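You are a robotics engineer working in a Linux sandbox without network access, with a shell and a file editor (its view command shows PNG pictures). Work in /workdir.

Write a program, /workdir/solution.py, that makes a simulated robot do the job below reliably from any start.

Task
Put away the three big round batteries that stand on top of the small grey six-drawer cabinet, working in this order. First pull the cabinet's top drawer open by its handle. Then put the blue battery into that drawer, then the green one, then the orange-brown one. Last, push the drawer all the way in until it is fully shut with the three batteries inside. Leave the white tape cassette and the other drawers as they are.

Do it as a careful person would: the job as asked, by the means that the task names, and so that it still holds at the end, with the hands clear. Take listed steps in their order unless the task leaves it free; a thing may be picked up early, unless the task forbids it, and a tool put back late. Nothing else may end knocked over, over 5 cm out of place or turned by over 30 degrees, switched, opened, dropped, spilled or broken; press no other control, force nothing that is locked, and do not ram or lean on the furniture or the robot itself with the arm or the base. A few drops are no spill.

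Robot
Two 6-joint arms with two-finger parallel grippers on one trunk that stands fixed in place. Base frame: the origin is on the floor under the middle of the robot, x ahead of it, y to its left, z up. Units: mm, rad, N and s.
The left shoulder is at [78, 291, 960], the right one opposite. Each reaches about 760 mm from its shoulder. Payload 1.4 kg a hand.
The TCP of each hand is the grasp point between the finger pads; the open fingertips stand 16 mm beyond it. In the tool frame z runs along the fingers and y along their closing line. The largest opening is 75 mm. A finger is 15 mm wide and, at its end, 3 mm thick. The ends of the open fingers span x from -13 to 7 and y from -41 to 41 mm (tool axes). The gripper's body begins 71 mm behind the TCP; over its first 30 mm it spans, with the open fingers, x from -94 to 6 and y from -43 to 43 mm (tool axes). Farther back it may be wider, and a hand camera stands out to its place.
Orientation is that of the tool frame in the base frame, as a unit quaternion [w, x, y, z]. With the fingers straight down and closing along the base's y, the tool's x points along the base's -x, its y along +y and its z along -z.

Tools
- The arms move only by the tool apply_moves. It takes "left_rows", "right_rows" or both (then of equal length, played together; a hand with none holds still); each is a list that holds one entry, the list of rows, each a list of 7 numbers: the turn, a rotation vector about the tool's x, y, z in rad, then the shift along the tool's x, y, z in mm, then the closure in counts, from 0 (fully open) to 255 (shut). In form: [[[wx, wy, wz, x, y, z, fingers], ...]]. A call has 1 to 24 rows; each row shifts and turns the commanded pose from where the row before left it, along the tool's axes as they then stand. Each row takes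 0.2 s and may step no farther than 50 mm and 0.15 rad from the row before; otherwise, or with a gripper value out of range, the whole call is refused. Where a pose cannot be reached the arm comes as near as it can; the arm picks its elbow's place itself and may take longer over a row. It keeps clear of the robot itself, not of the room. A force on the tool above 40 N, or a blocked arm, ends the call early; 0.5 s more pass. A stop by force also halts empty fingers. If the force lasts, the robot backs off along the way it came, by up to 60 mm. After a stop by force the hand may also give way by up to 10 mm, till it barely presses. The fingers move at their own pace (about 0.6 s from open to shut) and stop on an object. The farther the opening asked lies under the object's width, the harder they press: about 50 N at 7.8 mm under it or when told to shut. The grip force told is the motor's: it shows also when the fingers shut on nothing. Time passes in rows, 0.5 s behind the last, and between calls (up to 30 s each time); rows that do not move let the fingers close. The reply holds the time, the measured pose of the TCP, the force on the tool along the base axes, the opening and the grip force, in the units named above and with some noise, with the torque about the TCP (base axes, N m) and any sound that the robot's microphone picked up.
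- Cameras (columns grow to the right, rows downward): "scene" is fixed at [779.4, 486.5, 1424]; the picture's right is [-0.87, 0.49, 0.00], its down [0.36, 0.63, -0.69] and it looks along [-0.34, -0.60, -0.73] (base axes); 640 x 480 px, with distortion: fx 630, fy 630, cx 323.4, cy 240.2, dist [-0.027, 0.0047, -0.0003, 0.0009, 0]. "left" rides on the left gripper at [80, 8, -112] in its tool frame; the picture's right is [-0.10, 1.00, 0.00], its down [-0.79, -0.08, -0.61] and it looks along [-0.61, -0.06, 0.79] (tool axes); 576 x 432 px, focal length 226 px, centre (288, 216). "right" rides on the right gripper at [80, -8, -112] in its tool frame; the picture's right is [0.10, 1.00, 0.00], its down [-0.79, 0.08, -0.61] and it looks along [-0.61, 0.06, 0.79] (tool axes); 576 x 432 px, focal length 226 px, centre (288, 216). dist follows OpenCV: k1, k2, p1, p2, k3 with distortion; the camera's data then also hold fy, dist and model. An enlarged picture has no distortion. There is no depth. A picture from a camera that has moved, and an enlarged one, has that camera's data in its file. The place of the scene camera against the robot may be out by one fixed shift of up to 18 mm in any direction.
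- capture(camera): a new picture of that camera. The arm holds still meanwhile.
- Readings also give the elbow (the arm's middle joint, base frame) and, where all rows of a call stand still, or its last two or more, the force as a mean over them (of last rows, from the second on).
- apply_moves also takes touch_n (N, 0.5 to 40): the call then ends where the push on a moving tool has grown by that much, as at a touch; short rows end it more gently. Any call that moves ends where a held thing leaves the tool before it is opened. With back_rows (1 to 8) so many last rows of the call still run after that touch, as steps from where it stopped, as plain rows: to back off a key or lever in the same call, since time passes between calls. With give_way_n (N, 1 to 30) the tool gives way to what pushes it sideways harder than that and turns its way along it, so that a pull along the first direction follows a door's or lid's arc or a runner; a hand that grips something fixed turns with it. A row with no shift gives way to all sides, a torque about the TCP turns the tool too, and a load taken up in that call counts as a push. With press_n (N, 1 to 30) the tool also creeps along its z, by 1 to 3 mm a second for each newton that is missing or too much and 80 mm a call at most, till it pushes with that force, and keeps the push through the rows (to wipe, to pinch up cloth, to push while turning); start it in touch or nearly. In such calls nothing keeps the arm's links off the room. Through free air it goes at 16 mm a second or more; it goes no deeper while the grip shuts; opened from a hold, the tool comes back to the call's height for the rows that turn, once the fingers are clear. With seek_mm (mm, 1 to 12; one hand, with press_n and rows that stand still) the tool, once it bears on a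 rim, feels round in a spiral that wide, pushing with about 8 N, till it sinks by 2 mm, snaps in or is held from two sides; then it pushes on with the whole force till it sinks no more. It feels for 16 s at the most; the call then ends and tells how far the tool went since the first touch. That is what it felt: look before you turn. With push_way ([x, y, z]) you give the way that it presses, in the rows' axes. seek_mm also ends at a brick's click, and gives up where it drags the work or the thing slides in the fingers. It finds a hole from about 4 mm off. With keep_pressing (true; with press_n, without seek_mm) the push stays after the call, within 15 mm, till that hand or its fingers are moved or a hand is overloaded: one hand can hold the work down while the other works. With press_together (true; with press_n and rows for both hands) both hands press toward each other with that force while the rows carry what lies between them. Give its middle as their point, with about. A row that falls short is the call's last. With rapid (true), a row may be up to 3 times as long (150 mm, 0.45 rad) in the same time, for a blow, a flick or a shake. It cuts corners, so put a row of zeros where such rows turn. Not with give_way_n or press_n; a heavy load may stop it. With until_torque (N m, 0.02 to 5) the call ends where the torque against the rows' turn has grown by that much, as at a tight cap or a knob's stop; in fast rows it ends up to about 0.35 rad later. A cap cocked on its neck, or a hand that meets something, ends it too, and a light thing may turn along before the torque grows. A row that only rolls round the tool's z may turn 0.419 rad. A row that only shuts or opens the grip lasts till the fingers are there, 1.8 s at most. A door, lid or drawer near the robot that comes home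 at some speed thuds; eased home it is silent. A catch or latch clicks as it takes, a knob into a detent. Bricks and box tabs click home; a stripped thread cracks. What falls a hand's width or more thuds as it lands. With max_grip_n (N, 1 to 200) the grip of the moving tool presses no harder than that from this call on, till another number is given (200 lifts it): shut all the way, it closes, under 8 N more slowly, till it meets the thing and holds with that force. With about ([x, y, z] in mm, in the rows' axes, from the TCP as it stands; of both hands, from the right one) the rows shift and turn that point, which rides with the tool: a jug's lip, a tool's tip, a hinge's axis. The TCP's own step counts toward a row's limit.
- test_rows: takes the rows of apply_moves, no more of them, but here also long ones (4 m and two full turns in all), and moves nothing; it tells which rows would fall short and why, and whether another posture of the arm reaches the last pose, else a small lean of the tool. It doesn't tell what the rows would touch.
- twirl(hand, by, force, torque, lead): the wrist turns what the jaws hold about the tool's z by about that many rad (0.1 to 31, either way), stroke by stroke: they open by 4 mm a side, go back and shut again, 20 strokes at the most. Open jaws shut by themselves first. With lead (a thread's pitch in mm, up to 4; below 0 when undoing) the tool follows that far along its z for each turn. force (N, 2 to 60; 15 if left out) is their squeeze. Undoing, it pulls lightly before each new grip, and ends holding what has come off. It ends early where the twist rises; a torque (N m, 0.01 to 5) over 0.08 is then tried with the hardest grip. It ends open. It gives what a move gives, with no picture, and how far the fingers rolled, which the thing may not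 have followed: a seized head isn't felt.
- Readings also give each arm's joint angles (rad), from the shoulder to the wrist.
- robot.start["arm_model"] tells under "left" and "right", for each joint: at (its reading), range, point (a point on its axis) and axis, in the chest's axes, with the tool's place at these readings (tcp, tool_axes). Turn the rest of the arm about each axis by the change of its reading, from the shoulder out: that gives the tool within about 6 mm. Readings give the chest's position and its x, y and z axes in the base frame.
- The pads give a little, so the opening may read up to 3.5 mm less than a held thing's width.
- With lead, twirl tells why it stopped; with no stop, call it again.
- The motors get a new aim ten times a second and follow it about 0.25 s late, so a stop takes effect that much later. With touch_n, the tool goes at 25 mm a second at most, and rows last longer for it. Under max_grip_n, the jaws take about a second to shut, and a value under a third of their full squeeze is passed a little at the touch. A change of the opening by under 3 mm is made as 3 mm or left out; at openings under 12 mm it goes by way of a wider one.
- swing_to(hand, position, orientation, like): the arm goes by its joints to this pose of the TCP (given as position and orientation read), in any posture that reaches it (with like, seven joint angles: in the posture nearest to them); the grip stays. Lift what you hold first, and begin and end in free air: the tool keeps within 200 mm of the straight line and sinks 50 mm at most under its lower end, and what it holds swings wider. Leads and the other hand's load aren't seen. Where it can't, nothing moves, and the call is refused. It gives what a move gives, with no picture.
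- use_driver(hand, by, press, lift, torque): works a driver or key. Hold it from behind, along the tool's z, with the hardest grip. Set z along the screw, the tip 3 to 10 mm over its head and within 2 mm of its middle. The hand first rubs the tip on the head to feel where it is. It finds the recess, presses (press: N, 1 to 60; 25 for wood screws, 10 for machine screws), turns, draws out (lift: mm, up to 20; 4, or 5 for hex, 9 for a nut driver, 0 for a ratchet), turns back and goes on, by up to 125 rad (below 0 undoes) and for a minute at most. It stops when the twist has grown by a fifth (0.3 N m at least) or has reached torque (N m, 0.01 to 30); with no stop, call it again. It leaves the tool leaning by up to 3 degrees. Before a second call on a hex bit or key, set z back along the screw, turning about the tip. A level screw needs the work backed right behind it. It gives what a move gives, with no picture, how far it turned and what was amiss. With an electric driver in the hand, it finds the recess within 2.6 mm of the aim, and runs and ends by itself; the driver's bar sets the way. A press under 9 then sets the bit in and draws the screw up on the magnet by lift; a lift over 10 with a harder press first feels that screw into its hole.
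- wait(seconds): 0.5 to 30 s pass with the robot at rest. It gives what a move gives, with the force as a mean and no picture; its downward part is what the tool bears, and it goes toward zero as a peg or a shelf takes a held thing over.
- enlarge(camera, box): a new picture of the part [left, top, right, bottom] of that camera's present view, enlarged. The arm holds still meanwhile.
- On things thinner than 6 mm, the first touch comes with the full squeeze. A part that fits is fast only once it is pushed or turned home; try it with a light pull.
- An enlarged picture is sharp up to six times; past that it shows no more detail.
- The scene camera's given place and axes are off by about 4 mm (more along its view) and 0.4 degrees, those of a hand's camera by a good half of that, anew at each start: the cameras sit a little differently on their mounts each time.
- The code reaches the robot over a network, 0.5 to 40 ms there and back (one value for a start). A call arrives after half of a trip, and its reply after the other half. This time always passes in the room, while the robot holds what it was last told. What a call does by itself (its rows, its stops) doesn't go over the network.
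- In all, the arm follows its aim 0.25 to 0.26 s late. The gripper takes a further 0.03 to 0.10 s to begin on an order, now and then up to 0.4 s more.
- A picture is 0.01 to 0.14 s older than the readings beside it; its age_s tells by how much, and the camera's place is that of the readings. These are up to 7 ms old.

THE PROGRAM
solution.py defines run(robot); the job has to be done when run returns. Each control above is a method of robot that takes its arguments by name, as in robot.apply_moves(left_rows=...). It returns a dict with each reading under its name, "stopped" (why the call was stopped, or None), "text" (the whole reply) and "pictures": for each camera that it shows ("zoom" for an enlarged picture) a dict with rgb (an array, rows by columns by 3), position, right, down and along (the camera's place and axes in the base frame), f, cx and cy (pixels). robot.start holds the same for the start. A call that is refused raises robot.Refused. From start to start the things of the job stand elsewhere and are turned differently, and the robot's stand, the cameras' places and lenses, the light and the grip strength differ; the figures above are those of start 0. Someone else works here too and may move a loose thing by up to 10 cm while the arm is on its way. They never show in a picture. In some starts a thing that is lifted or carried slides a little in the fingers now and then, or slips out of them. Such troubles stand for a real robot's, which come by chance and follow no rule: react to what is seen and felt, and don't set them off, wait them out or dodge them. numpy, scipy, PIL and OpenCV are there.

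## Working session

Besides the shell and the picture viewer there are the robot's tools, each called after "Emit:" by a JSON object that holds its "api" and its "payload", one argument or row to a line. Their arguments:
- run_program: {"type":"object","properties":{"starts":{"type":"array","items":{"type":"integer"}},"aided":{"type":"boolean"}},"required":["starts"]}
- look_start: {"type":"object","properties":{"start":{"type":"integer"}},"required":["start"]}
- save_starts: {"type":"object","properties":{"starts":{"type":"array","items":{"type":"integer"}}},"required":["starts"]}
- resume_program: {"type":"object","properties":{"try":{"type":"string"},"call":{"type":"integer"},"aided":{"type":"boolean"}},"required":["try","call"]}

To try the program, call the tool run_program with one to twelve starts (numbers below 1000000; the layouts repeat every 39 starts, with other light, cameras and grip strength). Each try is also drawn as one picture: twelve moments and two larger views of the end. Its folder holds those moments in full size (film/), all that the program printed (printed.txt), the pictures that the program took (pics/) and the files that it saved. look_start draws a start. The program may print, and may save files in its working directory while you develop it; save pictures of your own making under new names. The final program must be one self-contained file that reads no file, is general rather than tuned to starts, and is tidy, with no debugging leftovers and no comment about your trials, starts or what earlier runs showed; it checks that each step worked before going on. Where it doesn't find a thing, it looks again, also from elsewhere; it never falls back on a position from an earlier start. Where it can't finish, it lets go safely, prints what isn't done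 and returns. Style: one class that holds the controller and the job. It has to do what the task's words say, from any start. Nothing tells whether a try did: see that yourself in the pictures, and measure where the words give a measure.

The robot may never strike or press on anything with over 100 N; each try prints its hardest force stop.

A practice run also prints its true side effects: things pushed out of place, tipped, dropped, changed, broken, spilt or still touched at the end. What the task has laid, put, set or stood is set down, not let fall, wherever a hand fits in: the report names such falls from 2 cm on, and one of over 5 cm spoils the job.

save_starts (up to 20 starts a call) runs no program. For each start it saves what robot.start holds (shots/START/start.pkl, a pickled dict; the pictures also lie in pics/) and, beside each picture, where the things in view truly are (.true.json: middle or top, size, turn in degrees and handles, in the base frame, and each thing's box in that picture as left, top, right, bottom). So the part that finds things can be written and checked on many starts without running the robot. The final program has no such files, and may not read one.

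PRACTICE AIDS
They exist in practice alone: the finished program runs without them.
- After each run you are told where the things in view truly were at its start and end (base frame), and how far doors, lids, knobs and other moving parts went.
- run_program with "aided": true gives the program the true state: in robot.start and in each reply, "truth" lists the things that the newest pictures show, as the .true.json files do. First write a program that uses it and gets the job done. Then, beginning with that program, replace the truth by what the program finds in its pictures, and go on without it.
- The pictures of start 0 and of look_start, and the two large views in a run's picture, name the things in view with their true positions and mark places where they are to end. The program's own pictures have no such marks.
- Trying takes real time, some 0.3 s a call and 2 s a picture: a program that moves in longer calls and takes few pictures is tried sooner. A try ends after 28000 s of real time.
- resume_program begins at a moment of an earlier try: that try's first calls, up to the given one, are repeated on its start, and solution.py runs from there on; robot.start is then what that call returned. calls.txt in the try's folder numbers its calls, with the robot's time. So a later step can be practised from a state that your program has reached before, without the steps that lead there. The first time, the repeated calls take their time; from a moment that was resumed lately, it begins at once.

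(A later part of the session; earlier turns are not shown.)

Emit:
{"api": "run_program", "payload": {
  "starts": [223,224,225,226,227,228,229,230,231,232,233,253],
  "aided": true
}}

```text
start 223: the program ran to its end; ended at 204 s after 171 calls; force stops 0; side effects: none; picture: runs/061_start223/film.png
truly, at the start (base frame, mm): top manuals cabinet drawer middle [648.0, -70.0, 537.0], slid to 0.0 (shut 0.0, open 315.0); d cell middle [575.0, -186.0, 650.0], turned -60.0 degrees; d cell middle [604.0, -21.0, 650.0], turned -75.0 degrees; d cell middle [595.0, 51.0, 650.0], turned -92.0 degrees; dehumidifier power button middle [562.0, -515.0, 920.0], slid to -0.0 (shut 0.0, open 4.0); furnace service switch middle [425.0, 498.0, 780.0], turned to 50.0 degrees (shut 0.0, open 50.0)
truly, at the end (base frame, mm): top manuals cabinet drawer middle [648.0, -70.0, 537.0], slid to 0.0 (shut 0.0, open 315.0); d cell middle [652.0, -121.0, 545.0], turned -34.0 degrees; d cell middle [699.0, -19.0, 531.0], turned 22.0 degrees; d cell middle [640.0, -31.0, 545.0], turned -144.0 degrees; dehumidifier power button middle [562.0, -515.0, 920.0], slid to -0.0 (shut 0.0, open 4.0); furnace service switch middle [425.0, 498.0, 780.0], turned to 50.0 degrees (shut 0.0, open 50.0); humidity dial middle [555.0, -720.0, 912.0], turned to 70.0 degrees (shut 0.0, open 140.0); furnace burner door middle [248.0, 543.0, 1160.0], turned to 0.0 degrees (shut 0.0, open 100.0)
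truly, parts that move: top manuals cabinet drawer slides from 0 (shut) to 315 (open) mm: 0 at the start, 0 to 215.6 on the way, 0 at the end; dehumidifier power button slides from 0 (shut) to 4 (open) mm: -0 at the start, -0 to -0 on the way, -0 at the end; furnace service switch turns from 0 (shut) to 50 (open) degrees: 50 at the start, 50 to 50 on the way, 50 at the end; furnace burner door turns from 0 (shut) to 100 (open) degrees: 0 at the start, 0 to 0 on the way, 0 at the end; humidity dial turns from 0 (shut) to 140 (open) degrees: 70 at the start, 70 to 70 on the way, 70 at the end; second manuals cabinet drawer slides from 0 (shut) to 315 (open) mm: 0 at the start, 0 to 0 on the way, 0 at the end; third manuals cabinet drawer slides from 0 (shut) to 315 (open) mm: 0 at the start, 0 to 0 on the way, 0 at the end; fourth manuals cabinet drawer slides from 0 (shut) to 315 (open) mm: 0 at the start, 0 to 0 on the way, 0 at the end
Done: open the top drawer.
Done: put the blue battery in.
An attempt was broken off: the right arm was stopped: stopped in row 10 (right hand): the held thing left the tool; the commanded pose is now the measured one.
Done: put the green battery in.
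Done: put the orange-brown battery in.
Done: shut the drawer.

start 224: the program ran to its end; ended at 277 s after 236 calls; force stops 0; side effects: none; picture: runs/061_start224/film.png
truly, at the start (base frame, mm): top manuals cabinet drawer middle [598.0, -120.0, 537.0], slid to 0.0 (shut 0.0, open 315.0); d cell middle [623.0, -240.0, 650.0], turned 51.0 degrees; d cell middle [737.0, -90.0, 650.0], turned 114.0 degrees; d cell middle [675.0, -41.0, 650.0], turned -24.0 degrees; furnace service switch middle [375.0, 448.0, 780.0], turned to 50.0 degrees (shut 0.0, open 50.0); furnace burner door middle [198.0, 493.0, 1160.0], turned to 0.0 degrees (shut 0.0, open 100.0)
truly, at the end (base frame, mm): top manuals cabinet drawer middle [598.0, -120.0, 537.0], slid to 0.0 (shut 0.0, open 315.0); d cell middle [588.0, -160.0, 545.0], turned 15.0 degrees; d cell middle [550.0, -89.0, 545.0], turned -30.0 degrees; dehumidifier power button middle [512.0, -565.0, 920.0], slid to -0.0 (shut 0.0, open 4.0); furnace service switch middle [375.0, 448.0, 780.0], turned to 50.0 degrees (shut 0.0, open 50.0); furnace burner door middle [198.0, 493.0, 1160.0], turned to 0.0 degrees (shut 0.0, open 100.0)
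truly, parts that move: top manuals cabinet drawer slides from 0 (shut) to 315 (open) mm: 0 at the start, 0 to 169.2 on the way, 0 at the end; furnace service switch turns from 0 (shut) to 50 (open) degrees: 50 at the start, 50 to 50 on the way, 50 at the end; furnace burner door turns from 0 (shut) to 100 (open) degrees: 0 at the start, 0 to 0 on the way, 0 at the end; second manuals cabinet drawer slides from 0 (shut) to 315 (open) mm: 0 at the start, 0 to 0 on the way, 0 at the end; third manuals cabinet drawer slides from 0 (shut) to 315 (open) mm: 0 at the start, 0 to 0 on the way, 0 at the end; fourth manuals cabinet drawer slides from 0 (shut) to 315 (open) mm: 0 at the start, 0 to 0 on the way, 0 at the end; fifth manuals cabinet drawer slides from 0 (shut) to 315 (open) mm: 0 at the start, 0 to 0 on the way, 0 at the end; dehumidifier power button slides from 0 (shut) to 4 (open) mm: -0 at the start, -0 to -0 on the way, -0 at the end
Done: open the top drawer.
Done: put the blue battery in.
An attempt was broken off: the right arm was stopped: stopped in row 9 (right hand): the held thing left the tool; the commanded pose is now the measured one.
Done: put the green battery in.
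Done: put the orange-brown battery in.
Done: shut the drawer.

start 225: the program ran to its end; ended at 252 s after 203 calls; force stops 0; side effects: none; picture: runs/061_start225/film.png
truly, at the start (base frame, mm): top manuals cabinet drawer middle [698.0, -20.0, 537.0], slid to 0.0 (shut 0.0, open 315.0); d cell middle [728.0, -129.0, 650.0], turned -93.0 degrees; d cell middle [723.0, 90.0, 650.0], turned 9.0 degrees; d cell middle [719.0, 30.0, 650.0], turned 129.0 degrees; dehumidifier power button middle [612.0, -465.0, 920.0], slid to -0.0 (shut 0.0, open 4.0)
truly, at the end (base frame, mm): top manuals cabinet drawer middle [698.0, -20.0, 537.0], slid to 0.0 (shut 0.0, open 315.0); d cell middle [776.0, -65.0, 545.0], turned 135.0 degrees; dehumidifier power button middle [612.0, -465.0, 920.0], slid to -0.0 (shut 0.0, open 4.0); humidity dial middle [605.0, -670.0, 912.0], turned to 70.0 degrees (shut 0.0, open 140.0); furnace burner door middle [298.0, 593.0, 1160.0], turned to 0.0 degrees (shut 0.0, open 100.0)
truly, parts that move: top manuals cabinet drawer slides from 0 (shut) to 315 (open) mm: 0 at the start, 0 to 243.9 on the way, 0 at the end; dehumidifier power button slides from 0 (shut) to 4 (open) mm: -0 at the start, -0 to -0 on the way, -0 at the end; furnace burner door turns from 0 (shut) to 100 (open) degrees: 0 at the start, 0 to 0 on the way, 0 at the end; second manuals cabinet drawer slides from 0 (shut) to 315 (open) mm: 0 at the start, 0 to 0 on the way, 0 at the end; third manuals cabinet drawer slides from 0 (shut) to 315 (open) mm: 0 at the start, 0 to 0 on the way, 0 at the end; fourth manuals cabinet drawer slides from 0 (shut) to 315 (open) mm: 0 at the start, 0 to 0 on the way, 0 at the end; fifth manuals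 cabinet drawer slides from 0 (shut) to 315 (open) mm: 0 at the start, 0 to 0 on the way, 0 at the end; furnace service switch turns from 0 (shut) to 50 (open) degrees: 50 at the start, 50 to 50 on the way, 50 at the end
Done: open the top drawer.
Done: put the blue battery in.
Done: put the green battery in.
Done: put the orange-brown battery in.
Done: shut the drawer.

start 226: the program ran to its end; ended at 217 s after 178 calls; force stops 0; side effects: none; picture: runs/061_start226/film.png
truly, at the start (base frame, mm): top manuals cabinet drawer middle [648.0, -70.0, 537.0], slid to 0.0 (shut 0.0, open 315.0); d cell middle [660.0, -56.0, 650.0], turned -107.0 degrees; d cell middle [705.0, -167.0, 650.0], turned 61.0 degrees; d cell middle [690.0, 26.0, 650.0], turned 102.0 degrees; furnace service switch middle [425.0, 498.0, 780.0], turned to 50.0 degrees (shut 0.0, open 50.0)
truly, at the end (base frame, mm): top manuals cabinet drawer middle [648.0, -70.0, 537.0], slid to 0.0 (shut 0.0, open 315.0); d cell middle [680.0, -91.0, 545.0], turned -57.0 degrees; d cell middle [689.0, -10.0, 545.0], turned 108.0 degrees; d cell middle [632.0, -29.0, 545.0], turned 42.0 degrees; furnace service switch middle [425.0, 498.0, 780.0], turned to 50.0 degrees (shut 0.0, open 50.0); humidity dial middle [555.0, -720.0, 912.0], turned to 70.0 degrees (shut 0.0, open 140.0); furnace burner door middle [248.0, 543.0, 1160.0], turned to 0.0 degrees (shut 0.0, open 100.0)
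truly, parts that move: top manuals cabinet drawer slides from 0 (shut) to 315 (open) mm: 0 at the start, 0 to 209.5 on the way, 0 at the end; furnace service switch turns from 0 (shut) to 50 (open) degrees: 50 at the start, 50 to 50 on the way, 50 at the end; furnace burner door turns from 0 (shut) to 100 (open) degrees: 0 at the start, 0 to 0 on the way, 0 at the end; second manuals cabinet drawer slides from 0 (shut) to 315 (open) mm: 0 at the start, 0 to 0 on the way, 0 at the end; third manuals cabinet drawer slides from 0 (shut) to 315 (open) mm: 0 at the start, 0 to 0 on the way, 0 at the end; dehumidifier power button slides from 0 (shut) to 4 (open) mm: -0 at the start, -0 to -0 on the way, -0 at the end; humidity dial turns from 0 (shut) to 140 (open) degrees: 70 at the start, 70 to 70 on the way, 70 at the end; fourth manuals cabinet drawer slides from 0 (shut) to 315 (open) mm: 0 at the start, 0 to 0 on the way, 0 at the end
Done: open the top drawer.
Done: put the blue battery in.
Done: put the green battery in.
Done: put the orange-brown battery in.
Done: shut the drawer.

start 227: the program ran to its end; ended at 232 s after 177 calls; force stops 0; side effects: none; picture: runs/061_start227/film.png
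truly, at the start (base frame, mm): top manuals cabinet drawer middle [698.0, -70.0, 537.0], slid to 0.0 (shut 0.0, open 315.0); d cell middle [604.0, -190.0, 650.0], turned 103.0 degrees; d cell middle [707.0, -190.0, 650.0], turned 41.0 degrees; d cell middle [605.0, -41.0, 650.0], turned -6.0 degrees; dehumidifier power button middle [612.0, -515.0, 920.0], slid to -0.0 (shut 0.0, open 4.0)
truly, at the end (base frame, mm): top manuals cabinet drawer middle [698.0, -70.0, 537.0], slid to 0.0 (shut 0.0, open 315.0); d cell middle [749.0, -107.0, 545.0], turned 140.0 degrees; d cell middle [683.0, -21.0, 545.0], turned -21.0 degrees; dehumidifier power button middle [612.0, -515.0, 920.0], slid to -0.0 (shut 0.0, open 4.0); furnace service switch middle [475.0, 498.0, 780.0], turned to 50.0 degrees (shut 0.0, open 50.0); furnace burner door middle [298.0, 543.0, 1160.0], turned to 0.0 degrees (shut 0.0, open 100.0)
truly, parts that move: top manuals cabinet drawer slides from 0 (shut) to 315 (open) mm: 0 at the start, 0 to 244.3 on the way, 0 at the end; dehumidifier power button slides from 0 (shut) to 4 (open) mm: -0 at the start, -0 to -0 on the way, -0 at the end; furnace service switch turns from 0 (shut) to 50 (open) degrees: 50 at the start, 50 to 50 on the way, 50 at the end; furnace burner door turns from 0 (shut) to 100 (open) degrees: 0 at the start, 0 to 0 on the way, 0 at the end; second manuals cabinet drawer slides from 0 (shut) to 315 (open) mm: 0 at the start, 0 to 0 on the way, 0 at the end; third manuals cabinet drawer slides from 0 (shut) to 315 (open) mm: 0 at the start, 0 to 0 on the way, 0 at the end; fourth manuals cabinet drawer slides from 0 (shut) to 315 (open) mm: 0 at the start, 0 to 0 on the way, 0 at the end; fifth manuals cabinet drawer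 slides from 0 (shut) to 315 (open) mm: 0 at the start, 0 to 0 on the way, 0 at the end
Done: open the top drawer.
Done: put the blue battery in.
Done: put the green battery in.
Done: put the orange-brown battery in.
Done: shut the drawer.

start 228: the program ran to its end; ended at 222 s after 182 calls; force stops 0; side effects: none; picture: runs/061_start228/film.png
truly, at the start (base frame, mm): top manuals cabinet drawer middle [648.0, -70.0, 537.0], slid to 0.0 (shut 0.0, open 315.0); d cell middle [611.0, -183.0, 650.0], turned 18.0 degrees; d cell middle [586.0, -71.0, 650.0], turned 148.0 degrees; d cell middle [677.0, 46.0, 650.0], turned 180.0 degrees; dehumidifier power button middle [562.0, -515.0, 920.0], slid to -0.0 (shut 0.0, open 4.0)
truly, at the end (base frame, mm): top manuals cabinet drawer middle [648.0, -70.0, 537.0], slid to 0.0 (shut 0.0, open 315.0); d cell middle [664.0, -108.0, 545.0], turned -179.0 degrees; d cell middle [614.0, -77.0, 545.0], turned 105.0 degrees; dehumidifier power button middle [562.0, -515.0, 920.0], slid to -0.0 (shut 0.0, open 4.0); furnace burner door middle [248.0, 543.0, 1160.0], turned to 0.0 degrees (shut 0.0, open 100.0)
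truly, parts that move: top manuals cabinet drawer slides from 0 (shut) to 315 (open) mm: 0 at the start, 0 to 209.3 on the way, 0 at the end; dehumidifier power button slides from 0 (shut) to 4 (open) mm: -0 at the start, -0 to -0 on the way, -0 at the end; furnace burner door turns from 0 (shut) to 100 (open) degrees: 0 at the start, 0 to 0 on the way, 0 at the end; second manuals cabinet drawer slides from 0 (shut) to 315 (open) mm: 0 at the start, 0 to 0 on the way, 0 at the end; third manuals cabinet drawer slides from 0 (shut) to 315 (open) mm: 0 at the start, 0 to 0 on the way, 0 at the end; fourth manuals cabinet drawer slides from 0 (shut) to 315 (open) mm: 0 at the start, 0 to 0 on the way, 0 at the end; fifth manuals cabinet drawer slides from 0 (shut) to 315 (open) mm: 0 at the start, 0 to 0 on the way, 0 at the end; furnace service switch turns from 0 (shut) to 50 (open) degrees: 50 at the start, 50 to 50 on the way, 50 at the end
Done: open the top drawer.
Done: put the blue battery in.
Done: put the green battery in.
Done: put the orange-brown battery in.
Done: shut the drawer.

start 229: the program ran to its end; ended at 229 s after 177 calls; force stops 0; side effects: none; picture: runs/061_start229/film.png
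truly, at the start (base frame, mm): top manuals cabinet drawer middle [698.0, 30.0, 537.0], slid to 0.0 (shut 0.0, open 315.0); d cell middle [593.0, -30.0, 650.0], turned -90.0 degrees; d cell middle [683.0, -13.0, 650.0], turned 163.0 degrees; d cell middle [605.0, 152.0, 650.0], turned -28.0 degrees; dehumidifier power button middle [612.0, -415.0, 920.0], slid to -0.0 (shut 0.0, open 4.0); furnace service switch middle [475.0, 598.0, 780.0], turned to 50.0 degrees (shut 0.0, open 50.0)
truly, at the end (base frame, mm): top manuals cabinet drawer middle [698.0, 30.0, 537.0], slid to 0.0 (shut 0.0, open 315.0); d cell middle [737.0, -22.0, 545.0], turned -37.0 degrees; d cell middle [756.0, 34.0, 545.0], turned 121.0 degrees; d cell middle [737.0, 81.0, 545.0], turned -56.0 degrees; furnace service switch middle [475.0, 598.0, 780.0], turned to 50.0 degrees (shut 0.0, open 50.0); furnace burner door middle [298.0, 643.0, 1160.0], turned to 0.0 degrees (shut 0.0, open 100.0)
truly, parts that move: top manuals cabinet drawer slides from 0 (shut) to 315 (open) mm: 0 at the start, 0 to 237.3 on the way, 0 at the end; dehumidifier power button slides from 0 (shut) to 4 (open) mm: -0 at the start, -0 to -0 on the way, -0 at the end; furnace service switch turns from 0 (shut) to 50 (open) degrees: 50 at the start, 50 to 50 on the way, 50 at the end; second manuals cabinet drawer slides from 0 (shut) to 315 (open) mm: 0 at the start, 0 to 0 on the way, 0 at the end; third manuals cabinet drawer slides from 0 (shut) to 315 (open) mm: 0 at the start, 0 to 0 on the way, 0 at the end; fourth manuals cabinet drawer slides from 0 (shut) to 315 (open) mm: 0 at the start, 0 to 0 on the way, 0 at the end; fifth manuals cabinet drawer slides from 0 (shut) to 315 (open) mm: 0 at the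 start, 0 to 0 on the way, 0 at the end; furnace burner door turns from 0 (shut) to 100 (open) degrees: 0 at the start, 0 to 0 on the way, 0 at the end
Done: open the top drawer.
Done: put the blue battery in.
Done: put the green battery in.
Done: put the orange-brown battery in.
Done: shut the drawer.

start 230: the program ran to its end; ended at 281 s after 231 calls; force stops 0; side effects: none; picture: runs/061_start230/film.png
truly, at the start (base frame, mm): top manuals cabinet drawer middle [698.0, 30.0, 537.0], slid to 0.0 (shut 0.0, open 315.0); d cell middle [709.0, 8.0, 650.0], turned -42.0 degrees; d cell middle [643.0, 154.0, 650.0], turned -1.0 degrees; d cell middle [628.0, -29.0, 650.0], turned 97.0 degrees; dehumidifier power button middle [612.0, -415.0, 920.0], slid to -0.0 (shut 0.0, open 4.0)
truly, at the end (base frame, mm): top manuals cabinet drawer middle [698.0, 30.0, 537.0], slid to 0.0 (shut 0.0, open 315.0); d cell middle [749.0, 5.0, 545.0], turned 8.0 degrees; d cell middle [709.0, 69.0, 545.0], turned -41.0 degrees; d cell middle [680.0, -9.0, 545.0], turned 154.0 degrees; dehumidifier power button middle [612.0, -415.0, 920.0], slid to -0.0 (shut 0.0, open 4.0); furnace service switch middle [475.0, 598.0, 780.0], turned to 50.0 degrees (shut 0.0, open 50.0); furnace burner door middle [298.0, 643.0, 1160.0], turned to 0.0 degrees (shut 0.0, open 100.0)
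truly, parts that move: top manuals cabinet drawer slides from 0 (shut) to 315 (open) mm: 0 at the start, 0 to 236.3 on the way, 0 at the end; dehumidifier power button slides from 0 (shut) to 4 (open) mm: -0 at the start, -0 to -0 on the way, -0 at the end; furnace service switch turns from 0 (shut) to 50 (open) degrees: 50 at the start, 50 to 50 on the way, 50 at the end; furnace burner door turns from 0 (shut) to 100 (open) degrees: 0 at the start, 0 to 0 on the way, 0 at the end; second manuals cabinet drawer slides from 0 (shut) to 315 (open) mm: 0 at the start, 0 to 0 on the way, 0 at the end; third manuals cabinet drawer slides from 0 (shut) to 315 (open) mm: 0 at the start, 0 to 0 on the way, 0 at the end; fourth manuals cabinet drawer slides from 0 (shut) to 315 (open) mm: 0 at the start, 0 to 0 on the way, 0 at the end; fifth manuals cabinet drawer slides from 0 (shut) to 315 (open) mm: 0 at the start, 0 to 0 on the way, 0 at the end
Done: open the top drawer.
Done: put the blue battery in.
Done: put the green battery in.
Done: put the orange-brown battery in.
Done: shut the drawer.

start 231: the program ran to its end; ended at 310 s after 249 calls; force stops 0; side effects: none; picture: runs/061_start231/film.png
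truly, at the start (base frame, mm): top manuals cabinet drawer middle [698.0, -20.0, 537.0], slid to 0.0 (shut 0.0, open 315.0); d cell middle [666.0, -110.0, 650.0], turned 92.0 degrees; d cell middle [729.0, 14.0, 650.0], turned 76.0 degrees; d cell middle [660.0, 63.0, 650.0], turned -31.0 degrees; dehumidifier power button middle [612.0, -465.0, 920.0], slid to -0.0 (shut 0.0, open 4.0)
truly, at the end (base frame, mm): top manuals cabinet drawer middle [698.0, -20.0, 537.0], slid to 0.0 (shut 0.0, open 315.0); d cell middle [733.0, -47.0, 545.0], turned 156.0 degrees; d cell middle [737.0, 1.0, 545.0], turned 7.0 degrees; d cell middle [684.0, -48.0, 545.0], turned -12.0 degrees; dehumidifier power button middle [612.0, -465.0, 920.0], slid to -0.0 (shut 0.0, open 4.0); furnace service switch middle [475.0, 548.0, 780.0], turned to 50.0 degrees (shut 0.0, open 50.0); humidity dial middle [605.0, -670.0, 912.0], turned to 70.0 degrees (shut 0.0, open 140.0); furnace burner door middle [298.0, 593.0, 1160.0], turned to 0.0 degrees (shut 0.0, open 100.0)
truly, parts that move: top manuals cabinet drawer slides from 0 (shut) to 315 (open) mm: 0 at the start, 0 to 237.1 on the way, 0 at the end; dehumidifier power button slides from 0 (shut) to 4 (open) mm: -0 at the start, -0 to -0 on the way, -0 at the end; furnace burner door turns from 0 (shut) to 100 (open) degrees: 0 at the start, 0 to 0 on the way, 0 at the end; second manuals cabinet drawer slides from 0 (shut) to 315 (open) mm: 0 at the start, 0 to 0 on the way, 0 at the end; third manuals cabinet drawer slides from 0 (shut) to 315 (open) mm: 0 at the start, 0 to 0 on the way, 0 at the end; fourth manuals cabinet drawer slides from 0 (shut) to 315 (open) mm: 0 at the start, 0 to 0 on the way, 0 at the end;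 fifth manuals cabinet drawer slides from 0 (shut) to 315 (open) mm: 0 at the start, 0 to 0 on the way, 0 at the end; furnace service switch turns from 0 (shut) to 50 (open) degrees: 50 at the start, 50 to 50 on the way, 50 at the end
Done: open the top drawer.
Done: put the blue battery in.
Done: put the green battery in.
Done: put the orange-brown battery in.
Done: shut the drawer.

start 232: the program ran to its end; ended at 224 s after 179 calls; force stops 0; side effects: none; picture: runs/061_start232/film.png
truly, at the start (base frame, mm): top manuals cabinet drawer middle [648.0, -20.0, 537.0], slid to 0.0 (shut 0.0, open 315.0); d cell middle [685.0, -123.0, 650.0], turned -16.0 degrees; d cell middle [619.0, 31.0, 650.0], turned -130.0 degrees; d cell middle [565.0, -51.0, 650.0], turned -121.0 degrees; dehumidifier power button middle [562.0, -465.0, 920.0], slid to -0.0 (shut 0.0, open 4.0)
truly, at the end (base frame, mm): top manuals cabinet drawer middle [648.0, -20.0, 537.0], slid to 0.0 (shut 0.0, open 315.0); d cell middle [679.0, -58.0, 545.0], turned 58.0 degrees; d cell middle [674.0, 19.0, 545.0], turned -164.0 degrees; d cell middle [621.0, -60.0, 545.0], turned -179.0 degrees; dehumidifier power button middle [562.0, -465.0, 920.0], slid to -0.0 (shut 0.0, open 4.0); furnace burner door middle [248.0, 593.0, 1160.0], turned to 0.0 degrees (shut 0.0, open 100.0)
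truly, parts that move: top manuals cabinet drawer slides from 0 (shut) to 315 (open) mm: 0 at the start, 0 to 223.8 on the way, 0 at the end; dehumidifier power button slides from 0 (shut) to 4 (open) mm: -0 at the start, -0 to -0 on the way, -0 at the end; second manuals cabinet drawer slides from 0 (shut) to 315 (open) mm: 0 at the start, 0 to 0 on the way, 0 at the end; third manuals cabinet drawer slides from 0 (shut) to 315 (open) mm: 0 at the start, 0 to 0 on the way, 0 at the end; fourth manuals cabinet drawer slides from 0 (shut) to 315 (open) mm: 0 at the start, 0 to 0 on the way, 0 at the end; fifth manuals cabinet drawer slides from 0 (shut) to 315 (open) mm: 0 at the start, 0 to 0 on the way, 0 at the end; furnace service switch turns from 0 (shut) to 50 (open) degrees: 50 at the start, 50 to 50 on the way, 50 at the end; furnace burner door turns from 0 (shut) to 100 (open) degrees: 0 at the start, 0 to 0 on the way, 0 at the end
Done: open the top drawer.
Done: put the blue battery in.
Done: put the green battery in.
Done: put the orange-brown battery in.
Done: shut the drawer.

start 233: the program ran to its end; ended at 247 s after 197 calls; force stops 0; side effects: none; picture: runs/061_start233/film.png
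truly, at the start (base frame, mm): top manuals cabinet drawer middle [698.0, 30.0, 537.0], slid to 0.0 (shut 0.0, open 315.0); d cell middle [643.0, -82.0, 650.0], turned -109.0 degrees; d cell middle [745.0, -75.0, 650.0], turned 70.0 degrees; d cell middle [614.0, 129.0, 650.0], turned -118.0 degrees; dehumidifier power button middle [612.0, -415.0, 920.0], slid to -0.0 (shut 0.0, open 4.0)
truly, at the end (base frame, mm): top manuals cabinet drawer middle [698.0, 30.0, 537.0], slid to 0.0 (shut 0.0, open 315.0); d cell middle [727.0, -11.0, 545.0], turned -68.0 degrees; d cell middle [785.0, -7.0, 545.0], turned 40.0 degrees; d cell middle [736.0, 57.0, 545.0], turned -142.0 degrees; dehumidifier power button middle [612.0, -415.0, 920.0], slid to -0.0 (shut 0.0, open 4.0); furnace burner door middle [298.0, 643.0, 1160.0], turned to 0.0 degrees (shut 0.0, open 100.0)
truly, parts that move: top manuals cabinet drawer slides from 0 (shut) to 315 (open) mm: 0 at the start, 0 to 234.7 on the way, 0 at the end; dehumidifier power button slides from 0 (shut) to 4 (open) mm: -0 at the start, -0 to -0 on the way, -0 at the end; second manuals cabinet drawer slides from 0 (shut) to 315 (open) mm: 0 at the start, 0 to 0 on the way, 0 at the end; third manuals cabinet drawer slides from 0 (shut) to 315 (open) mm: 0 at the start, 0 to 0 on the way, 0 at the end; humidity dial turns from 0 (shut) to 140 (open) degrees: 70 at the start, 70 to 70 on the way, 70 at the end; fourth manuals cabinet drawer slides from 0 (shut) to 315 (open) mm: 0 at the start, 0 to 0 on the way, 0 at the end; fifth manuals cabinet drawer slides from 0 (shut) to 315 (open) mm: 0 at the start, 0 to 0 on the way, 0 at the end; furnace service switch turns from 0 (shut) to 50 (open) degrees: 50 at the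 start, 50 to 50 on the way, 50 at the end
Done: open the top drawer.
Done: put the blue battery in.
Done: put the green battery in.
Done: put the orange-brown battery in.
Done: shut the drawer.

start 253: the program ran to its end; ended at 485 s after 381 calls; force stops 0; side effects: none; picture: runs/061_start253/film.png
truly, at the start (base frame, mm): top manuals cabinet drawer middle [698.0, -20.0, 537.0], slid to 0.0 (shut 0.0, open 315.0); d cell middle [757.0, -75.0, 650.0], turned -73.0 degrees; d cell middle [664.0, -126.0, 650.0], turned -136.0 degrees; d cell middle [662.0, -45.0, 650.0], turned -52.0 degrees; dehumidifier power button middle [612.0, -465.0, 920.0], slid to -0.0 (shut 0.0, open 4.0)
truly, at the end (base frame, mm): top manuals cabinet drawer middle [698.0, -20.0, 537.0], slid to 0.0 (shut 0.0, open 315.0); d cell middle [760.0, -67.0, 545.0], turned -111.0 degrees; d cell middle [744.0, 28.0, 545.0], turned -154.0 degrees; d cell middle [688.0, -59.0, 545.0], turned 15.0 degrees; dehumidifier power button middle [612.0, -465.0, 920.0], slid to -0.0 (shut 0.0, open 4.0); humidity dial middle [605.0, -670.0, 912.0], turned to 70.0 degrees (shut 0.0, open 140.0); furnace burner door middle [298.0, 593.0, 1160.0], turned to 0.0 degrees (shut 0.0, open 100.0)
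truly, parts that move: top manuals cabinet drawer slides from 0 (shut) to 315 (open) mm: 0 at the start, 0 to 242.7 on the way, 0 at the end; dehumidifier power button slides from 0 (shut) to 4 (open) mm: -0 at the start, -0 to -0 on the way, -0 at the end; furnace burner door turns from 0 (shut) to 100 (open) degrees: 0 at the start, 0 to 0 on the way, 0 at the end; humidity dial turns from 0 (shut) to 140 (open) degrees: 70 at the start, 70 to 70 on the way, 70 at the end; second manuals cabinet drawer slides from 0 (shut) to 315 (open) mm: 0 at the start, 0 to 0 on the way, 0 at the end; third manuals cabinet drawer slides from 0 (shut) to 315 (open) mm: 0 at the start, 0 to 0 on the way, 0 at the end; fourth manuals cabinet drawer slides from 0 (shut) to 315 (open) mm: 0 at the start, 0 to 0 on the way, 0 at the end; fifth manuals cabinet drawer slides from 0 (shut) to 315 (open) mm: 0 at the start, 0 to 0 on the way, 0 at the end
Done: open the top drawer.
Done: put the blue battery in.
Done: put the green battery in.
Done: put the orange-brown battery in.
Done: shut the drawer.
```

```bash
cd /workdir; python3 chk.py 061 | cut -c1-420
```

```text
061_start223 | OK | ['r18:30.2', 'r38:31.4', 'l44:32.4'] | weak0 F22 catch20/4 | 105:move<put<stow heard: thud stopped in row 10 (right hand): the held thing left the to | 105:g tilt (-50, 51, 531, 90) | 105:still_held False
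061_start224 | OK | ['r25:30.6', 'r54:32.4', 'r63b10:32.2', 'r18:30.2', 'r25:31.1'] | weak1 F17 catch16/4 | 176:move<put<stow heard: thud stopped in row 9 (right hand): the held thing left the too | 176:g tilt (-18, 67, 531, 90) | 176:still_held False
061_start225 | OK | ['r59:30.6', 'l63b10n:30.4', 'l66b14S:30.2'] | weak1 F26 catch23/5 | 160:o moved (138, 51, 650)->(128, 55, 674)
061_start226 | OK | ['r49:31.9', 'r54:32.1', 'l59:31.9'] | weak1 F14 catch14/4
061_start227 | OK | ['r25:30.0', 'r49:31.6', 'r38:32.0'] | weak1 F22 catch19/5
061_start228 | OK | ['r25:30.4', 'r25:31.2', 'l54:30.4'] | weak1 F11 catch11/3 | slide 206.0 vs 209.2
061_start229 | OK | ['r32:30.7', 'l59:31.8', 'l25:30.6'] | weak1 F14 catch13/4
061_start230 | OK | ['r44:32.1', 'r69b12S:30.0', 'l44:32.5', 'r49:31.5'] | weak1 F19 catch17/4 | 116:b moved (128, -25, 650)->(120, -29, 677)
061_start231 | OK | ['r54:31.4', 'l49:31.8', 'l69b8S:32.6', 'l54:32.6', 'l38:32.2'] | weak1 F26 catch24/6
061_start232 | OK | ['r49:30.4', 'l44:32.2', 'r25:31.5'] | weak1 F18 catch18/5
061_start233 | OK | ['r44:31.1', 'r69b13S:32.2', 'l38:30.4'] | weak1 F15 catch15/4 | 116:g moved (165, -106, 652)->(149, -111, 668)
061_start253 | OK | ['r54:31.3', 'r59:31.0', 'r59:32.0', 'l73b6S:30.6', 'l59:30.6', 'l38:31.0', 'r44:30.2'] | weak1 F17 catch16/3 | 44:plan_borrow None | 77:plan_borrow None | 77:plan_borrow None | 109:plan_borrow None | 126:o moved (27, -42, 650)->(20, -45, 732) | 127:o moved (20, -45, 732)->(19, -45, 749) | 130:o tilt (148, -105, 750, 76) | 131:o moved (148, -105, 750)->(146, -105, 724) | 136:o moved (146, -105, 72
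```

```bash
cd /workdir && ls && cat build.sh && wc -l src/* && mkdir -p ckpt/10 && cp -r src/* ckpt/10/ && ls ckpt
```

```text
__pycache__
build.sh
chk.py
chk2.py
ckpt
dbg.py
devwrap.py
e1.py
e2.py
ed.py
g1.py
g2.py
jb.py
kin.py
lib0.py
lib1.py
m1.py
m10.py
m2.py
m3.py
m4.py
m5.py
m6.py
m7.py
m8.py
m9.py
mont.py
pics
runs
shots
solution.py
src
start0
summ.py
t1.py
t10.py
t11.py
t12.py
t13.py
t14.py
t2.py
t3.py
t4.py
t5.py
t6.py
t7.py
t8.py
t9.py
tr.sh
v
x1.py
x10.py
x2.py
x3.py
x4.py
x5.py
x6.py
x7.py
x8.py
x9.py
xlib.py
#!/bin/bash
# build.sh -> final solution.py ; build.sh dev [extra.py] -> with tracing wrapper (trace.txt, log.pkl in the run folder)
cd /workdir; cat src/[a-y]_*.py > solution.py
if [ "$1" = dev ]; then cat devwrap.py $2 >> solution.py; fi
python3 -m py_compile solution.py
  126 src/a_base.py
   50 src/b_view.py
  198 src/c_cab.py
  181 src/d_cells.py
   91 src/e_arm.py
  336 src/f_ctl.py
  322 src/g_plan.py
  457 src/h_job.py
 1761 total
01
02
03
04
05
06
07
08
09
10
```

```bash
cd /workdir && cat src/a_base.py src/b_view.py src/c_cab.py
```

```text
"""Put three batteries away in the top drawer of the small grey cabinet."""
import collections
import contextlib
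import functools
import itertools
import re
from types import SimpleNamespace

import cv2
import numpy as np
from scipy.ndimage import gaussian_filter1d
from scipy.optimize import least_squares
from scipy.spatial.transform import Rotation

X, Y, Z = np.eye(3)
HANDS = ("left", "right")

# The cabinet's frame (mm): origin on the floor under the middle of its front, x into it, z up.
HALF_WIDTH, DEPTH, TOP = 140.0, 400.0, 620.0
SEAM_Y = 118.0
DRAWER_TOP, DRAWER_PITCH = 600.0, 96.0
PANEL = 15.0
INNER_Y, WALL_TOP, FLOOR = 100.0, 574.0, 516.0
HANDLE_OUT, HANDLE_Z, BAR = 40.0, 552.0, 13.0

# The batteries, in the order of the task, with the shares of red, green and blue in their bands.
COLOURS = {"blue": (0.19, 0.29, 0.52), "green": (0.25, 0.48, 0.27), "orange-brown": (0.55, 0.28, 0.17)}
CELL_RADIUS, CELL_LENGTH = 16.5, 60.0
BAND_RADIUS, BAND_HALF, BAND_MIDDLE = 16.8, 19.3, 36.7
CELL_MIDDLE = (CELL_LENGTH / 2 - BAND_MIDDLE) * Z
CASSETTE_LABEL, CASSETTE_RADIUS, CASSETTE_HEIGHT = (0.46, 0.43, 0.11), 52.0, 20.0

# The arms (mm): links, the TCP from the wrist's centre, the hand camera's housing.
SHOULDER_OUT, UPPER_ARM, FOREARM, WRIST_LINK, FOREARM_BEND = 20.0, 264.0, 252.24, 74.0, 0.2402
FULL_STRETCH = UPPER_ARM + FOREARM
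TCP_FROM_WRIST = np.array([44.0, 0.0, 166.4])
CAMERA_HOUSING = np.array([87.0, 0.0, -121.0])
FULL_OPENING, FINGER_END = 75.0, 16.0
SHOULDER, WRIST = 1, 3
FRICTION_LAG = np.array([0.003, 0.011, 0.006, 0.006, 0.007, 0.006])


# ------------------------------------------------------------------ poses

def turn(rotvec):
    rotvec = np.asarray(rotvec, float)
    return Rotation.from_rotvec(rotvec.reshape(-1, 3)).as_matrix().reshape(rotvec.shape + (3,))


def turn_about(axis, angle):
    return turn(np.asarray(angle, float)[..., None] * axis)


def rotvec_of(matrix):
    return Rotation.from_matrix(matrix).as_rotvec()


def unit(v):
    return v / np.maximum(np.linalg.norm(v, axis=-1, keepdims=True), 1e-9)


def grid(*values):
    """All combinations of the values, one to a row."""
    return np.array(list(itertools.product(*values)), float)


def best_of(plans):
    return max(filter(None, plans), key=lambda plan: plan.merit, default=None)


def pose(position, axes):
    position, axes = np.asarray(position, float), np.asarray(axes, float)
    out = np.zeros(np.broadcast_shapes(position.shape[:-1], axes.shape[:-2]) + (4, 4))
    out[..., :3, :3], out[..., :3, 3], out[..., 3, 3] = axes, position, 1
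    return out


def inverse(frame):
    return pose(-frame[:3, :3].T @ frame[:3, 3], frame[:3, :3].T)


def carry(frame, points):
    """Points given in `frame`, in the frame that `frame` is given in."""
    return np.asarray(points, float) @ frame[:3, :3].T + frame[:3, 3]


def nudged(frame, shift, rotvec=(0, 0, 0)):
    """`frame` shifted, and turned about its own origin, along the outer axes."""
    return pose(frame[..., :3, 3] + shift, turn(rotvec) @ frame[..., :3, :3])


def difference(frame, other):
    """The shift and the turn that take `other` to `frame`."""
    return np.r_[frame[:3, 3] - other[:3, 3], rotvec_of(frame[:3, :3] @ other[:3, :3].T)]


def is_near(frame, other, distance, angle=np.inf):
    change = difference(frame, other)
    return np.linalg.norm(change[:3]) < distance and np.linalg.norm(change[3:]) < angle


def halfway(frame, other):
    return nudged(frame, *np.split(difference(other, frame) / 2, 2))


def aim(heading, tilt):
    """Tool axes with the fingers raised from straight down toward a heading, closing level."""
    return turn_about(Z, heading) @ turn_about(Y, np.pi - np.asarray(tilt))


def pointed(axes, wanted):
    """Axes turned the least that brings their z onto a direction."""
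    return turn(unit(np.cross(axes[:, 2], wanted)) * np.arccos(np.clip(axes[:, 2] @ wanted, -1, 1))) @ axes


def along_path(corners, step, angle=0.12):
    """Poses at even steps along straight legs, without the first corner."""
    poses = []
    for a, b in zip(corners, corners[1:]):
        change = difference(b, a)
        count = int(np.ceil(max(np.linalg.norm(change[:3]) / step, np.linalg.norm(change[3:]) / angle, 1)))
        part = np.arange(1, count + 1)[:, None] / count
        poses.append(nudged(a, part * change[:3], part * change[3:]))
    return np.concatenate(poses)


# ------------------------------------------------------------------ pictures

def make_view(picture, name="scene"):
    """A picture freed of distortion, with its pinhole camera."""
    rgb, f = np.asarray(picture["rgb"], np.uint8), float(picture["f"])
    centre = np.array([picture["cx"], picture["cy"]]) - 0.5
    if picture.get("dist") is not None and np.any(picture["dist"]):
        ideal = np.array([[f, 0, centre[0]], [0, f, centre[1]], [0, 0, 1]])
        real = ideal.copy()
        real[1, 1] = picture.get("fy", f)
        rgb = cv2.undistort(rgb, real, np.asarray(picture["dist"], float), None, ideal)
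    axes = np.array([picture["right"], picture["down"], picture["along"]], float).T
    log = np.log(rgb.astype(np.float32) + 12)
    return {"name": name, "rgb": rgb, "f": f, "centre": centre,
            "camera": pose(picture["position"], Rotation.from_matrix(axes).as_matrix()),
            "tone": np.dstack([log.mean(axis=2), log[..., 0] - log[..., 2]]),
            "free": np.ones(rgb.shape[:2], bool)}


def project(view, camera, points):
    """Pixels of points; NaN for those behind the camera."""
    local = (np.asarray(points, float) - camera[:3, 3]) @ camera[:3, :3]
    return pixels_of(view, local)


def pixels_of(view, local):
    depth = np.where(local[..., 2:] > 15, local[..., 2:], np.nan)
    return view["centre"] + view["f"] * local[..., :2] / depth


def ray(view, camera, pixel):
    flat = (np.asarray(pixel, float) - view["centre"]) / view["f"]
    return unit(np.concatenate([flat, np.ones_like(flat[..., :1])], -1) @ camera[:3, :3].T)


def in_sight(view, pixels, margin=3):
    """Which pixels lie in the free part of the picture, and their rows and columns."""
    height, width = view["free"].shape
    col, row = np.moveaxis(np.nan_to_num(pixels, nan=-1e3), -1, 0)
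    inside = (col > margin) & (col < width - 1 - margin) & (row > margin) & (row < height - 1 - margin)
    col, row = (np.where(inside, v + 0.5, 0).astype(int) for v in (col, row))
    return inside & view["free"][row, col], row, col


def sample(image, pixels):
    flat = np.nan_to_num(pixels).astype(np.float32).reshape(len(pixels), -1, 2)
    values = cv2.remap(image, flat, None, cv2.INTER_LINEAR, borderMode=cv2.BORDER_REPLICATE)
    return values.reshape(pixels.shape[:-1] + image.shape[2:])


# ------------------------------------------------------------------ seeing the cabinet

def cabinet_boxes(slide):
    """The cabinet and its top drawer, drawn out by `slide`, as boxes (low corner, high corner)."""
    boxes = [((0, -HALF_WIDTH, 0), (DEPTH, HALF_WIDTH, TOP))]
    if slide > PANEL:
        bottom, wall = DRAWER_TOP - DRAWER_PITCH + 1, INNER_Y + 2.5
        boxes += [((-slide, 1 - SEAM_Y, bottom), (PANEL - slide, SEAM_Y - 1, DRAWER_TOP - 1.5)),
                  ((PANEL - slide, -wall, bottom + 5), (0, wall, FLOOR)),
                  ((PANEL - slide, -wall, FLOOR), (0, -INNER_Y, WALL_TOP)),
                  ((PANEL - slide, INNER_Y, FLOOR), (0, wall, WALL_TOP))]
    return np.array(boxes, float)


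def cabinet_edges(slide):
    """The straight edges that don't move with the drawer, as (end, end, is a dark seam)."""
    drawn_out = slide > PANEL
    edges = [((x, -HALF_WIDTH, TOP), (x, HALF_WIDTH, TOP), False) for x in (0, DEPTH)]
    for side in (-1, 1):
        outer, seam, wall = side * HALF_WIDTH, side * SEAM_Y, side * (INNER_Y + 2.5)
        edges += [((0, outer, TOP), (DEPTH, outer, TOP), False), ((0, seam, TOP), (DEPTH, seam, TOP), True),
                  ((0, outer, 20), (0, outer, TOP), False), ((DEPTH, outer, 200), (DEPTH, outer, TOP), False),
                  ((0, seam, 20), (0, seam, DRAWER_TOP - drawn_out * DRAWER_PITCH), True)]
        if drawn_out:
            edges.append(((PANEL - slide, wall, WALL_TOP), (0, wall, WALL_TOP), False))
    for row in range(2 * drawn_out, 6):
        z = DRAWER_TOP - row * DRAWER_PITCH
        edges.append(((0, -SEAM_Y, z), (0, SEAM_Y, z), True))
    return edges


def hidden(eye, points, slide):
    """Which points the cabinet or its drawer hide from the eye; none if `slide` is None."""
    if slide is None:
        return np.zeros(len(points), bool)
    boxes = cabinet_boxes(slide)[:, :, None]
    way = np.where(np.abs(points - eye) < 1e-6, 1e-6, points - eye)
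    a, b = (boxes[:, 0] + 0.6 - eye) / way, (boxes[:, 1] - 0.6 - eye) / way
    enter, leave = np.minimum(a, b).max(-1), np.maximum(a, b).min(-1)
    return ((enter < leave) & (enter < 1) & (leave > 0)).any(0)


def edge_pieces(eye, slide, length=20.0):
    """Short pieces of the edges that the eye can see: middles, half vectors, seam flags."""
    middles, halves, seams = [], [], []
    for a, b, seam in cabinet_edges(slide):
        a, b = np.array(a, float), np.array(b, float)
        count = max(1, round(np.linalg.norm(b - a) / length))
        middles += [a + (b - a) * (i + 0.5) / count for i in range(count)]
        halves += [(b - a) / (2 * count)] * count
        seams += [seam] * count
    seen = ~hidden(eye, np.array(middles), slide)
    return np.array(middles)[seen], np.array(halves)[seen], np.array(seams)[seen]


def line_maps(view, reach, bins=24):
    """For each direction, how near every pixel is to a straight line that runs that way."""
    grey = cv2.GaussianBlur(view["tone"][..., 0], (0, 0), 0.7)
    grey = np.clip((grey - 3.3) * 110, 0, 255).astype(np.uint8)
    found = cv2.createLineSegmentDetector(cv2.LSD_REFINE_STD, 0.8, 0.6, 0.6).detect(grey)[0]
    blank = np.full((bins,) + grey.shape, 255, np.uint8)
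    for x0, y0, x1, y1 in ([] if found is None else found[:, 0]):
        if np.hypot(x1 - x0, y1 - y0) > 14:
            way = np.arctan2(y1 - y0, x1 - x0) / np.pi * bins
            for k in (int(np.floor(way)), int(np.floor(way)) + 1):
                cv2.line(blank[k % bins], (round(x0), round(y0)), (round(x1), round(y1)), 0)
    near = [1 - np.minimum(cv2.distanceTransform(b, cv2.DIST_L2, 3) / reach, 1) ** 2 for b in blank]
    return np.array([n - cv2.blur(n, (61, 61)) for n in near])


def best_cameras(view, axes, eyes, pieces, cost, keep, reach=7.0):
    """Of many camera poses, a few different ones that lay the pieces on lines in the picture."""
    if "lines" not in view:
        view["lines"] = line_maps(view, reach)
    maps = view["lines"]
    middles, halves = pieces[0].astype(np.float32), pieces[1].astype(np.float32)
    scores = []
    for first in range(0, len(eyes), 2000):
        a, e = (v[first:first + 2000].astype(np.float32) for v in (axes, eyes))
        local = (middles - e[:, None]) @ a
        at = pixels_of(view, local)
        way = np.nan_to_num(pixels_of(view, local + halves @ a) - at)
        ok, row, col = in_sight(view, at)
        k = np.round(np.arctan2(way[..., 1], way[..., 0]) / np.pi * len(maps)).astype(int) % len(maps)
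        weight = np.minimum(np.linalg.norm(way, axis=-1) / 6, 1.5)
        scores.append((maps[k, row, col] * ok * weight).sum(1))
    chosen, layouts = [], []
    for i in np.argsort(cost - np.concatenate(scores))[:300]:
        camera = pose(eyes[i], axes[i])
        layout = project(view, camera, middles)
        if all(np.nanmedian(np.linalg.norm(layout - other, axis=1)) > 1.5 * reach for other in layouts):
            chosen.append(camera)
            layouts.append(layout)
            if len(chosen) == keep:
                break
    return chosen


def match_pieces(view, camera, pieces, span):
    """Find each piece within `span` pixels of where it is expected.

    Returns the pieces' indices, the pixels found, the normals and the weights."""
    middles, halves, seams = pieces
    a, b = project(view, camera, middles - halves), project(view, camera, middles + halves)
    index = np.flatnonzero(in_sight(view, a)[0] & in_sight(view, b)[0])
    if not len(index):
        return index, np.zeros((0, 2)), np.zeros((0, 2)), np.zeros(0)
    a, b = a[index], b[index]
    normals = unit(b - a)[:, ::-1] * [1, -1]
    offsets = np.arange(-span - 4, span + 4.1, 0.5)
    along = a[:, None] + np.linspace(0.05, 0.95, 10)[:, None] * (b - a)[:, None]
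    strips = along[:, None] + offsets[:, None, None] * normals[:, None, None]
    profile = sample(view["tone"], strips).mean(axis=2)
    profile -= profile.mean(axis=1, keepdims=True)
    step = 2 * np.linalg.norm(gaussian_filter1d(profile, 1.8, axis=1, order=1), axis=2)
    valley = 6 * gaussian_filter1d(profile[..., 0], 2.0, axis=1, order=2)
    strength = np.where(seams[index, None], np.maximum(valley, 0), step)
    peak = (strength > np.roll(strength, 1, 1)) & (strength >= np.roll(strength, -1, 1))
    merit = peak * (np.abs(offsets) <= span) * np.sqrt(strength) * np.exp(-0.7 * (offsets / span) ** 2)
    k = np.clip(merit.argmax(axis=1), 1, len(offsets) - 2)
    before, here, after = (strength[np.arange(len(k)), k + i] for i in (-1, 0, 1))
    offset = offsets[k] + 0.25 * (before - after) / np.minimum(before - 2 * here + after, -1e-9)
    offset = np.clip(offset, -span, span)
    weights = (merit.max(axis=1) > 0) * here ** 2 / (here ** 2 + 0.008 ** 2)
    weights *= np.minimum(np.linalg.norm(b - a, axis=1) / 12, 1.5)
    return index, project(view, camera, middles[index]) + offset[:, None] * normals, normals, weights


def refine_camera(view, camera, pieces, expected, information):
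    """Fit the camera's pose to the edges, given how well it is known already.

    Returns the pose, the support in the picture, the share of edges met, and the information."""
    total, support, share = information, 0.0, 0.0
    for span in (9, 7, 5, 3, 2):
        index, found, normals, weights = match_pieces(view, camera, pieces, span)
        if len(index) < 4:
            break
        points = pieces[0][index]
        for _ in range(4):
            arm = points - camera[:3, 3]
            local = arm @ camera[:3, :3]
            misfit = np.nan_to_num(((pixels_of(view, local) - found) * normals).sum(1), nan=99)
            slope = np.c_[normals, -(normals * local[:, :2]).sum(1) / local[:, 2]]
            slope = (slope * view["f"] / local[:, 2:]) @ camera[:3, :3].T
            jacobian = -np.c_[slope, np.cross(arm, slope)]
            trust = weights / (1 + (misfit / (0.45 * span)) ** 2) ** 2
            total = jacobian.T * trust @ jacobian + information
            change = np.linalg.solve(total, -jacobian.T @ (trust * misfit)
                                     - information @ difference(camera, expected))
            camera = nudged(camera, change[:3], change[3:])
        support = trust.sum()
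        share = np.mean((np.abs(misfit) < 1) & (weights > 0.1))
    away = difference(camera, expected)
    return camera, support - 0.3 * away @ information @ away, share, total


def track_camera(view, expected, slide, covariance):
    """The camera's pose in the cabinet's frame, searched for around the expected one."""
    pieces = edge_pieces(expected[:3, 3], slide)
    sigma = np.sqrt(np.diag(covariance))
    limit = 3 * np.hypot(sigma[3:].max(), sigma[:3].max() / 500)
    pan, roll = (np.linspace(-limit, limit, 2 * int(limit / s + 0.5) + 1) for s in (6 / view["f"], 0.025))
    turns = grid(pan, pan, roll)
    turns = turns[np.linalg.norm(turns, axis=1) <= 1.2 * limit]
    starts = best_cameras(view, expected[:3, :3] @ turn(turns), np.tile(expected[:3, 3], (len(turns), 1)),
                          pieces, 3 * (turns ** 2).sum(1) / limit ** 2, keep=8)
    information = np.linalg.inv(covariance)
    return max((refine_camera(view, start, pieces, expected, information) for start in [expected] + starts),
               key=lambda fit: fit[1])


def cabinet_guesses(view, near, turn_sigma):
    """Camera poses from which the picture could show a shut cabinet that faces the robot
    with its top under `near` (base frame), best first."""
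    camera, fits = view["camera"], []
    spots = grid(np.arange(0, DEPTH, 12), np.arange(-HALF_WIDTH, HALF_WIDTH, 12), [0])
    information = np.diag(np.array([40, 40, 12, turn_sigma, turn_sigma, 0.1]) ** -2.0)
    for sector in np.arctan2(near[1], near[0]) + np.radians([-50, -25, 0, 25, 50]):
        frames = turn_about(Z, sector + np.radians(np.arange(-11.25, 12, 2.5)))
        axes = np.repeat([f.T @ camera[:3, :3] for f in frames], len(spots), axis=0)
        eyes = np.concatenate([(camera[:3, 3] - [near[0], near[1], 0]) @ f + spots for f in frames])
        for start in best_cameras(view, axes, eyes, edge_pieces(eyes.mean(0), 0, length=40), 0, keep=3):
            fits.append(refine_camera(view, start, edge_pieces(start[:3, 3], 0), start, information))
    return [fit[0] for fit in sorted(fits, key=lambda fit: -fit[1])]


def step_across(view, camera, x):
    """How much darker the picture gets across a line along the top of the drawer's front at `x`, toward the back."""
    line = grid([x], np.arange(-95, 96, 5), [DRAWER_TOP - 1.5])
    pixels = project(view, camera, line)
    along = unit(project(view, camera, line + Y) - pixels)
    across = project(view, camera, line + X) - pixels
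    across = 1.5 * unit(across - along * (across * along).sum(1, keepdims=True))
    steps = (sample(view["tone"], pixels - across) - sample(view["tone"], pixels + across))[:, 0]
    seen = in_sight(view, pixels)[0] & ~hidden(camera[:3, 3], line, 0)
    return float(np.median(steps[seen])) if seen.sum() > 12 else 0.0
```

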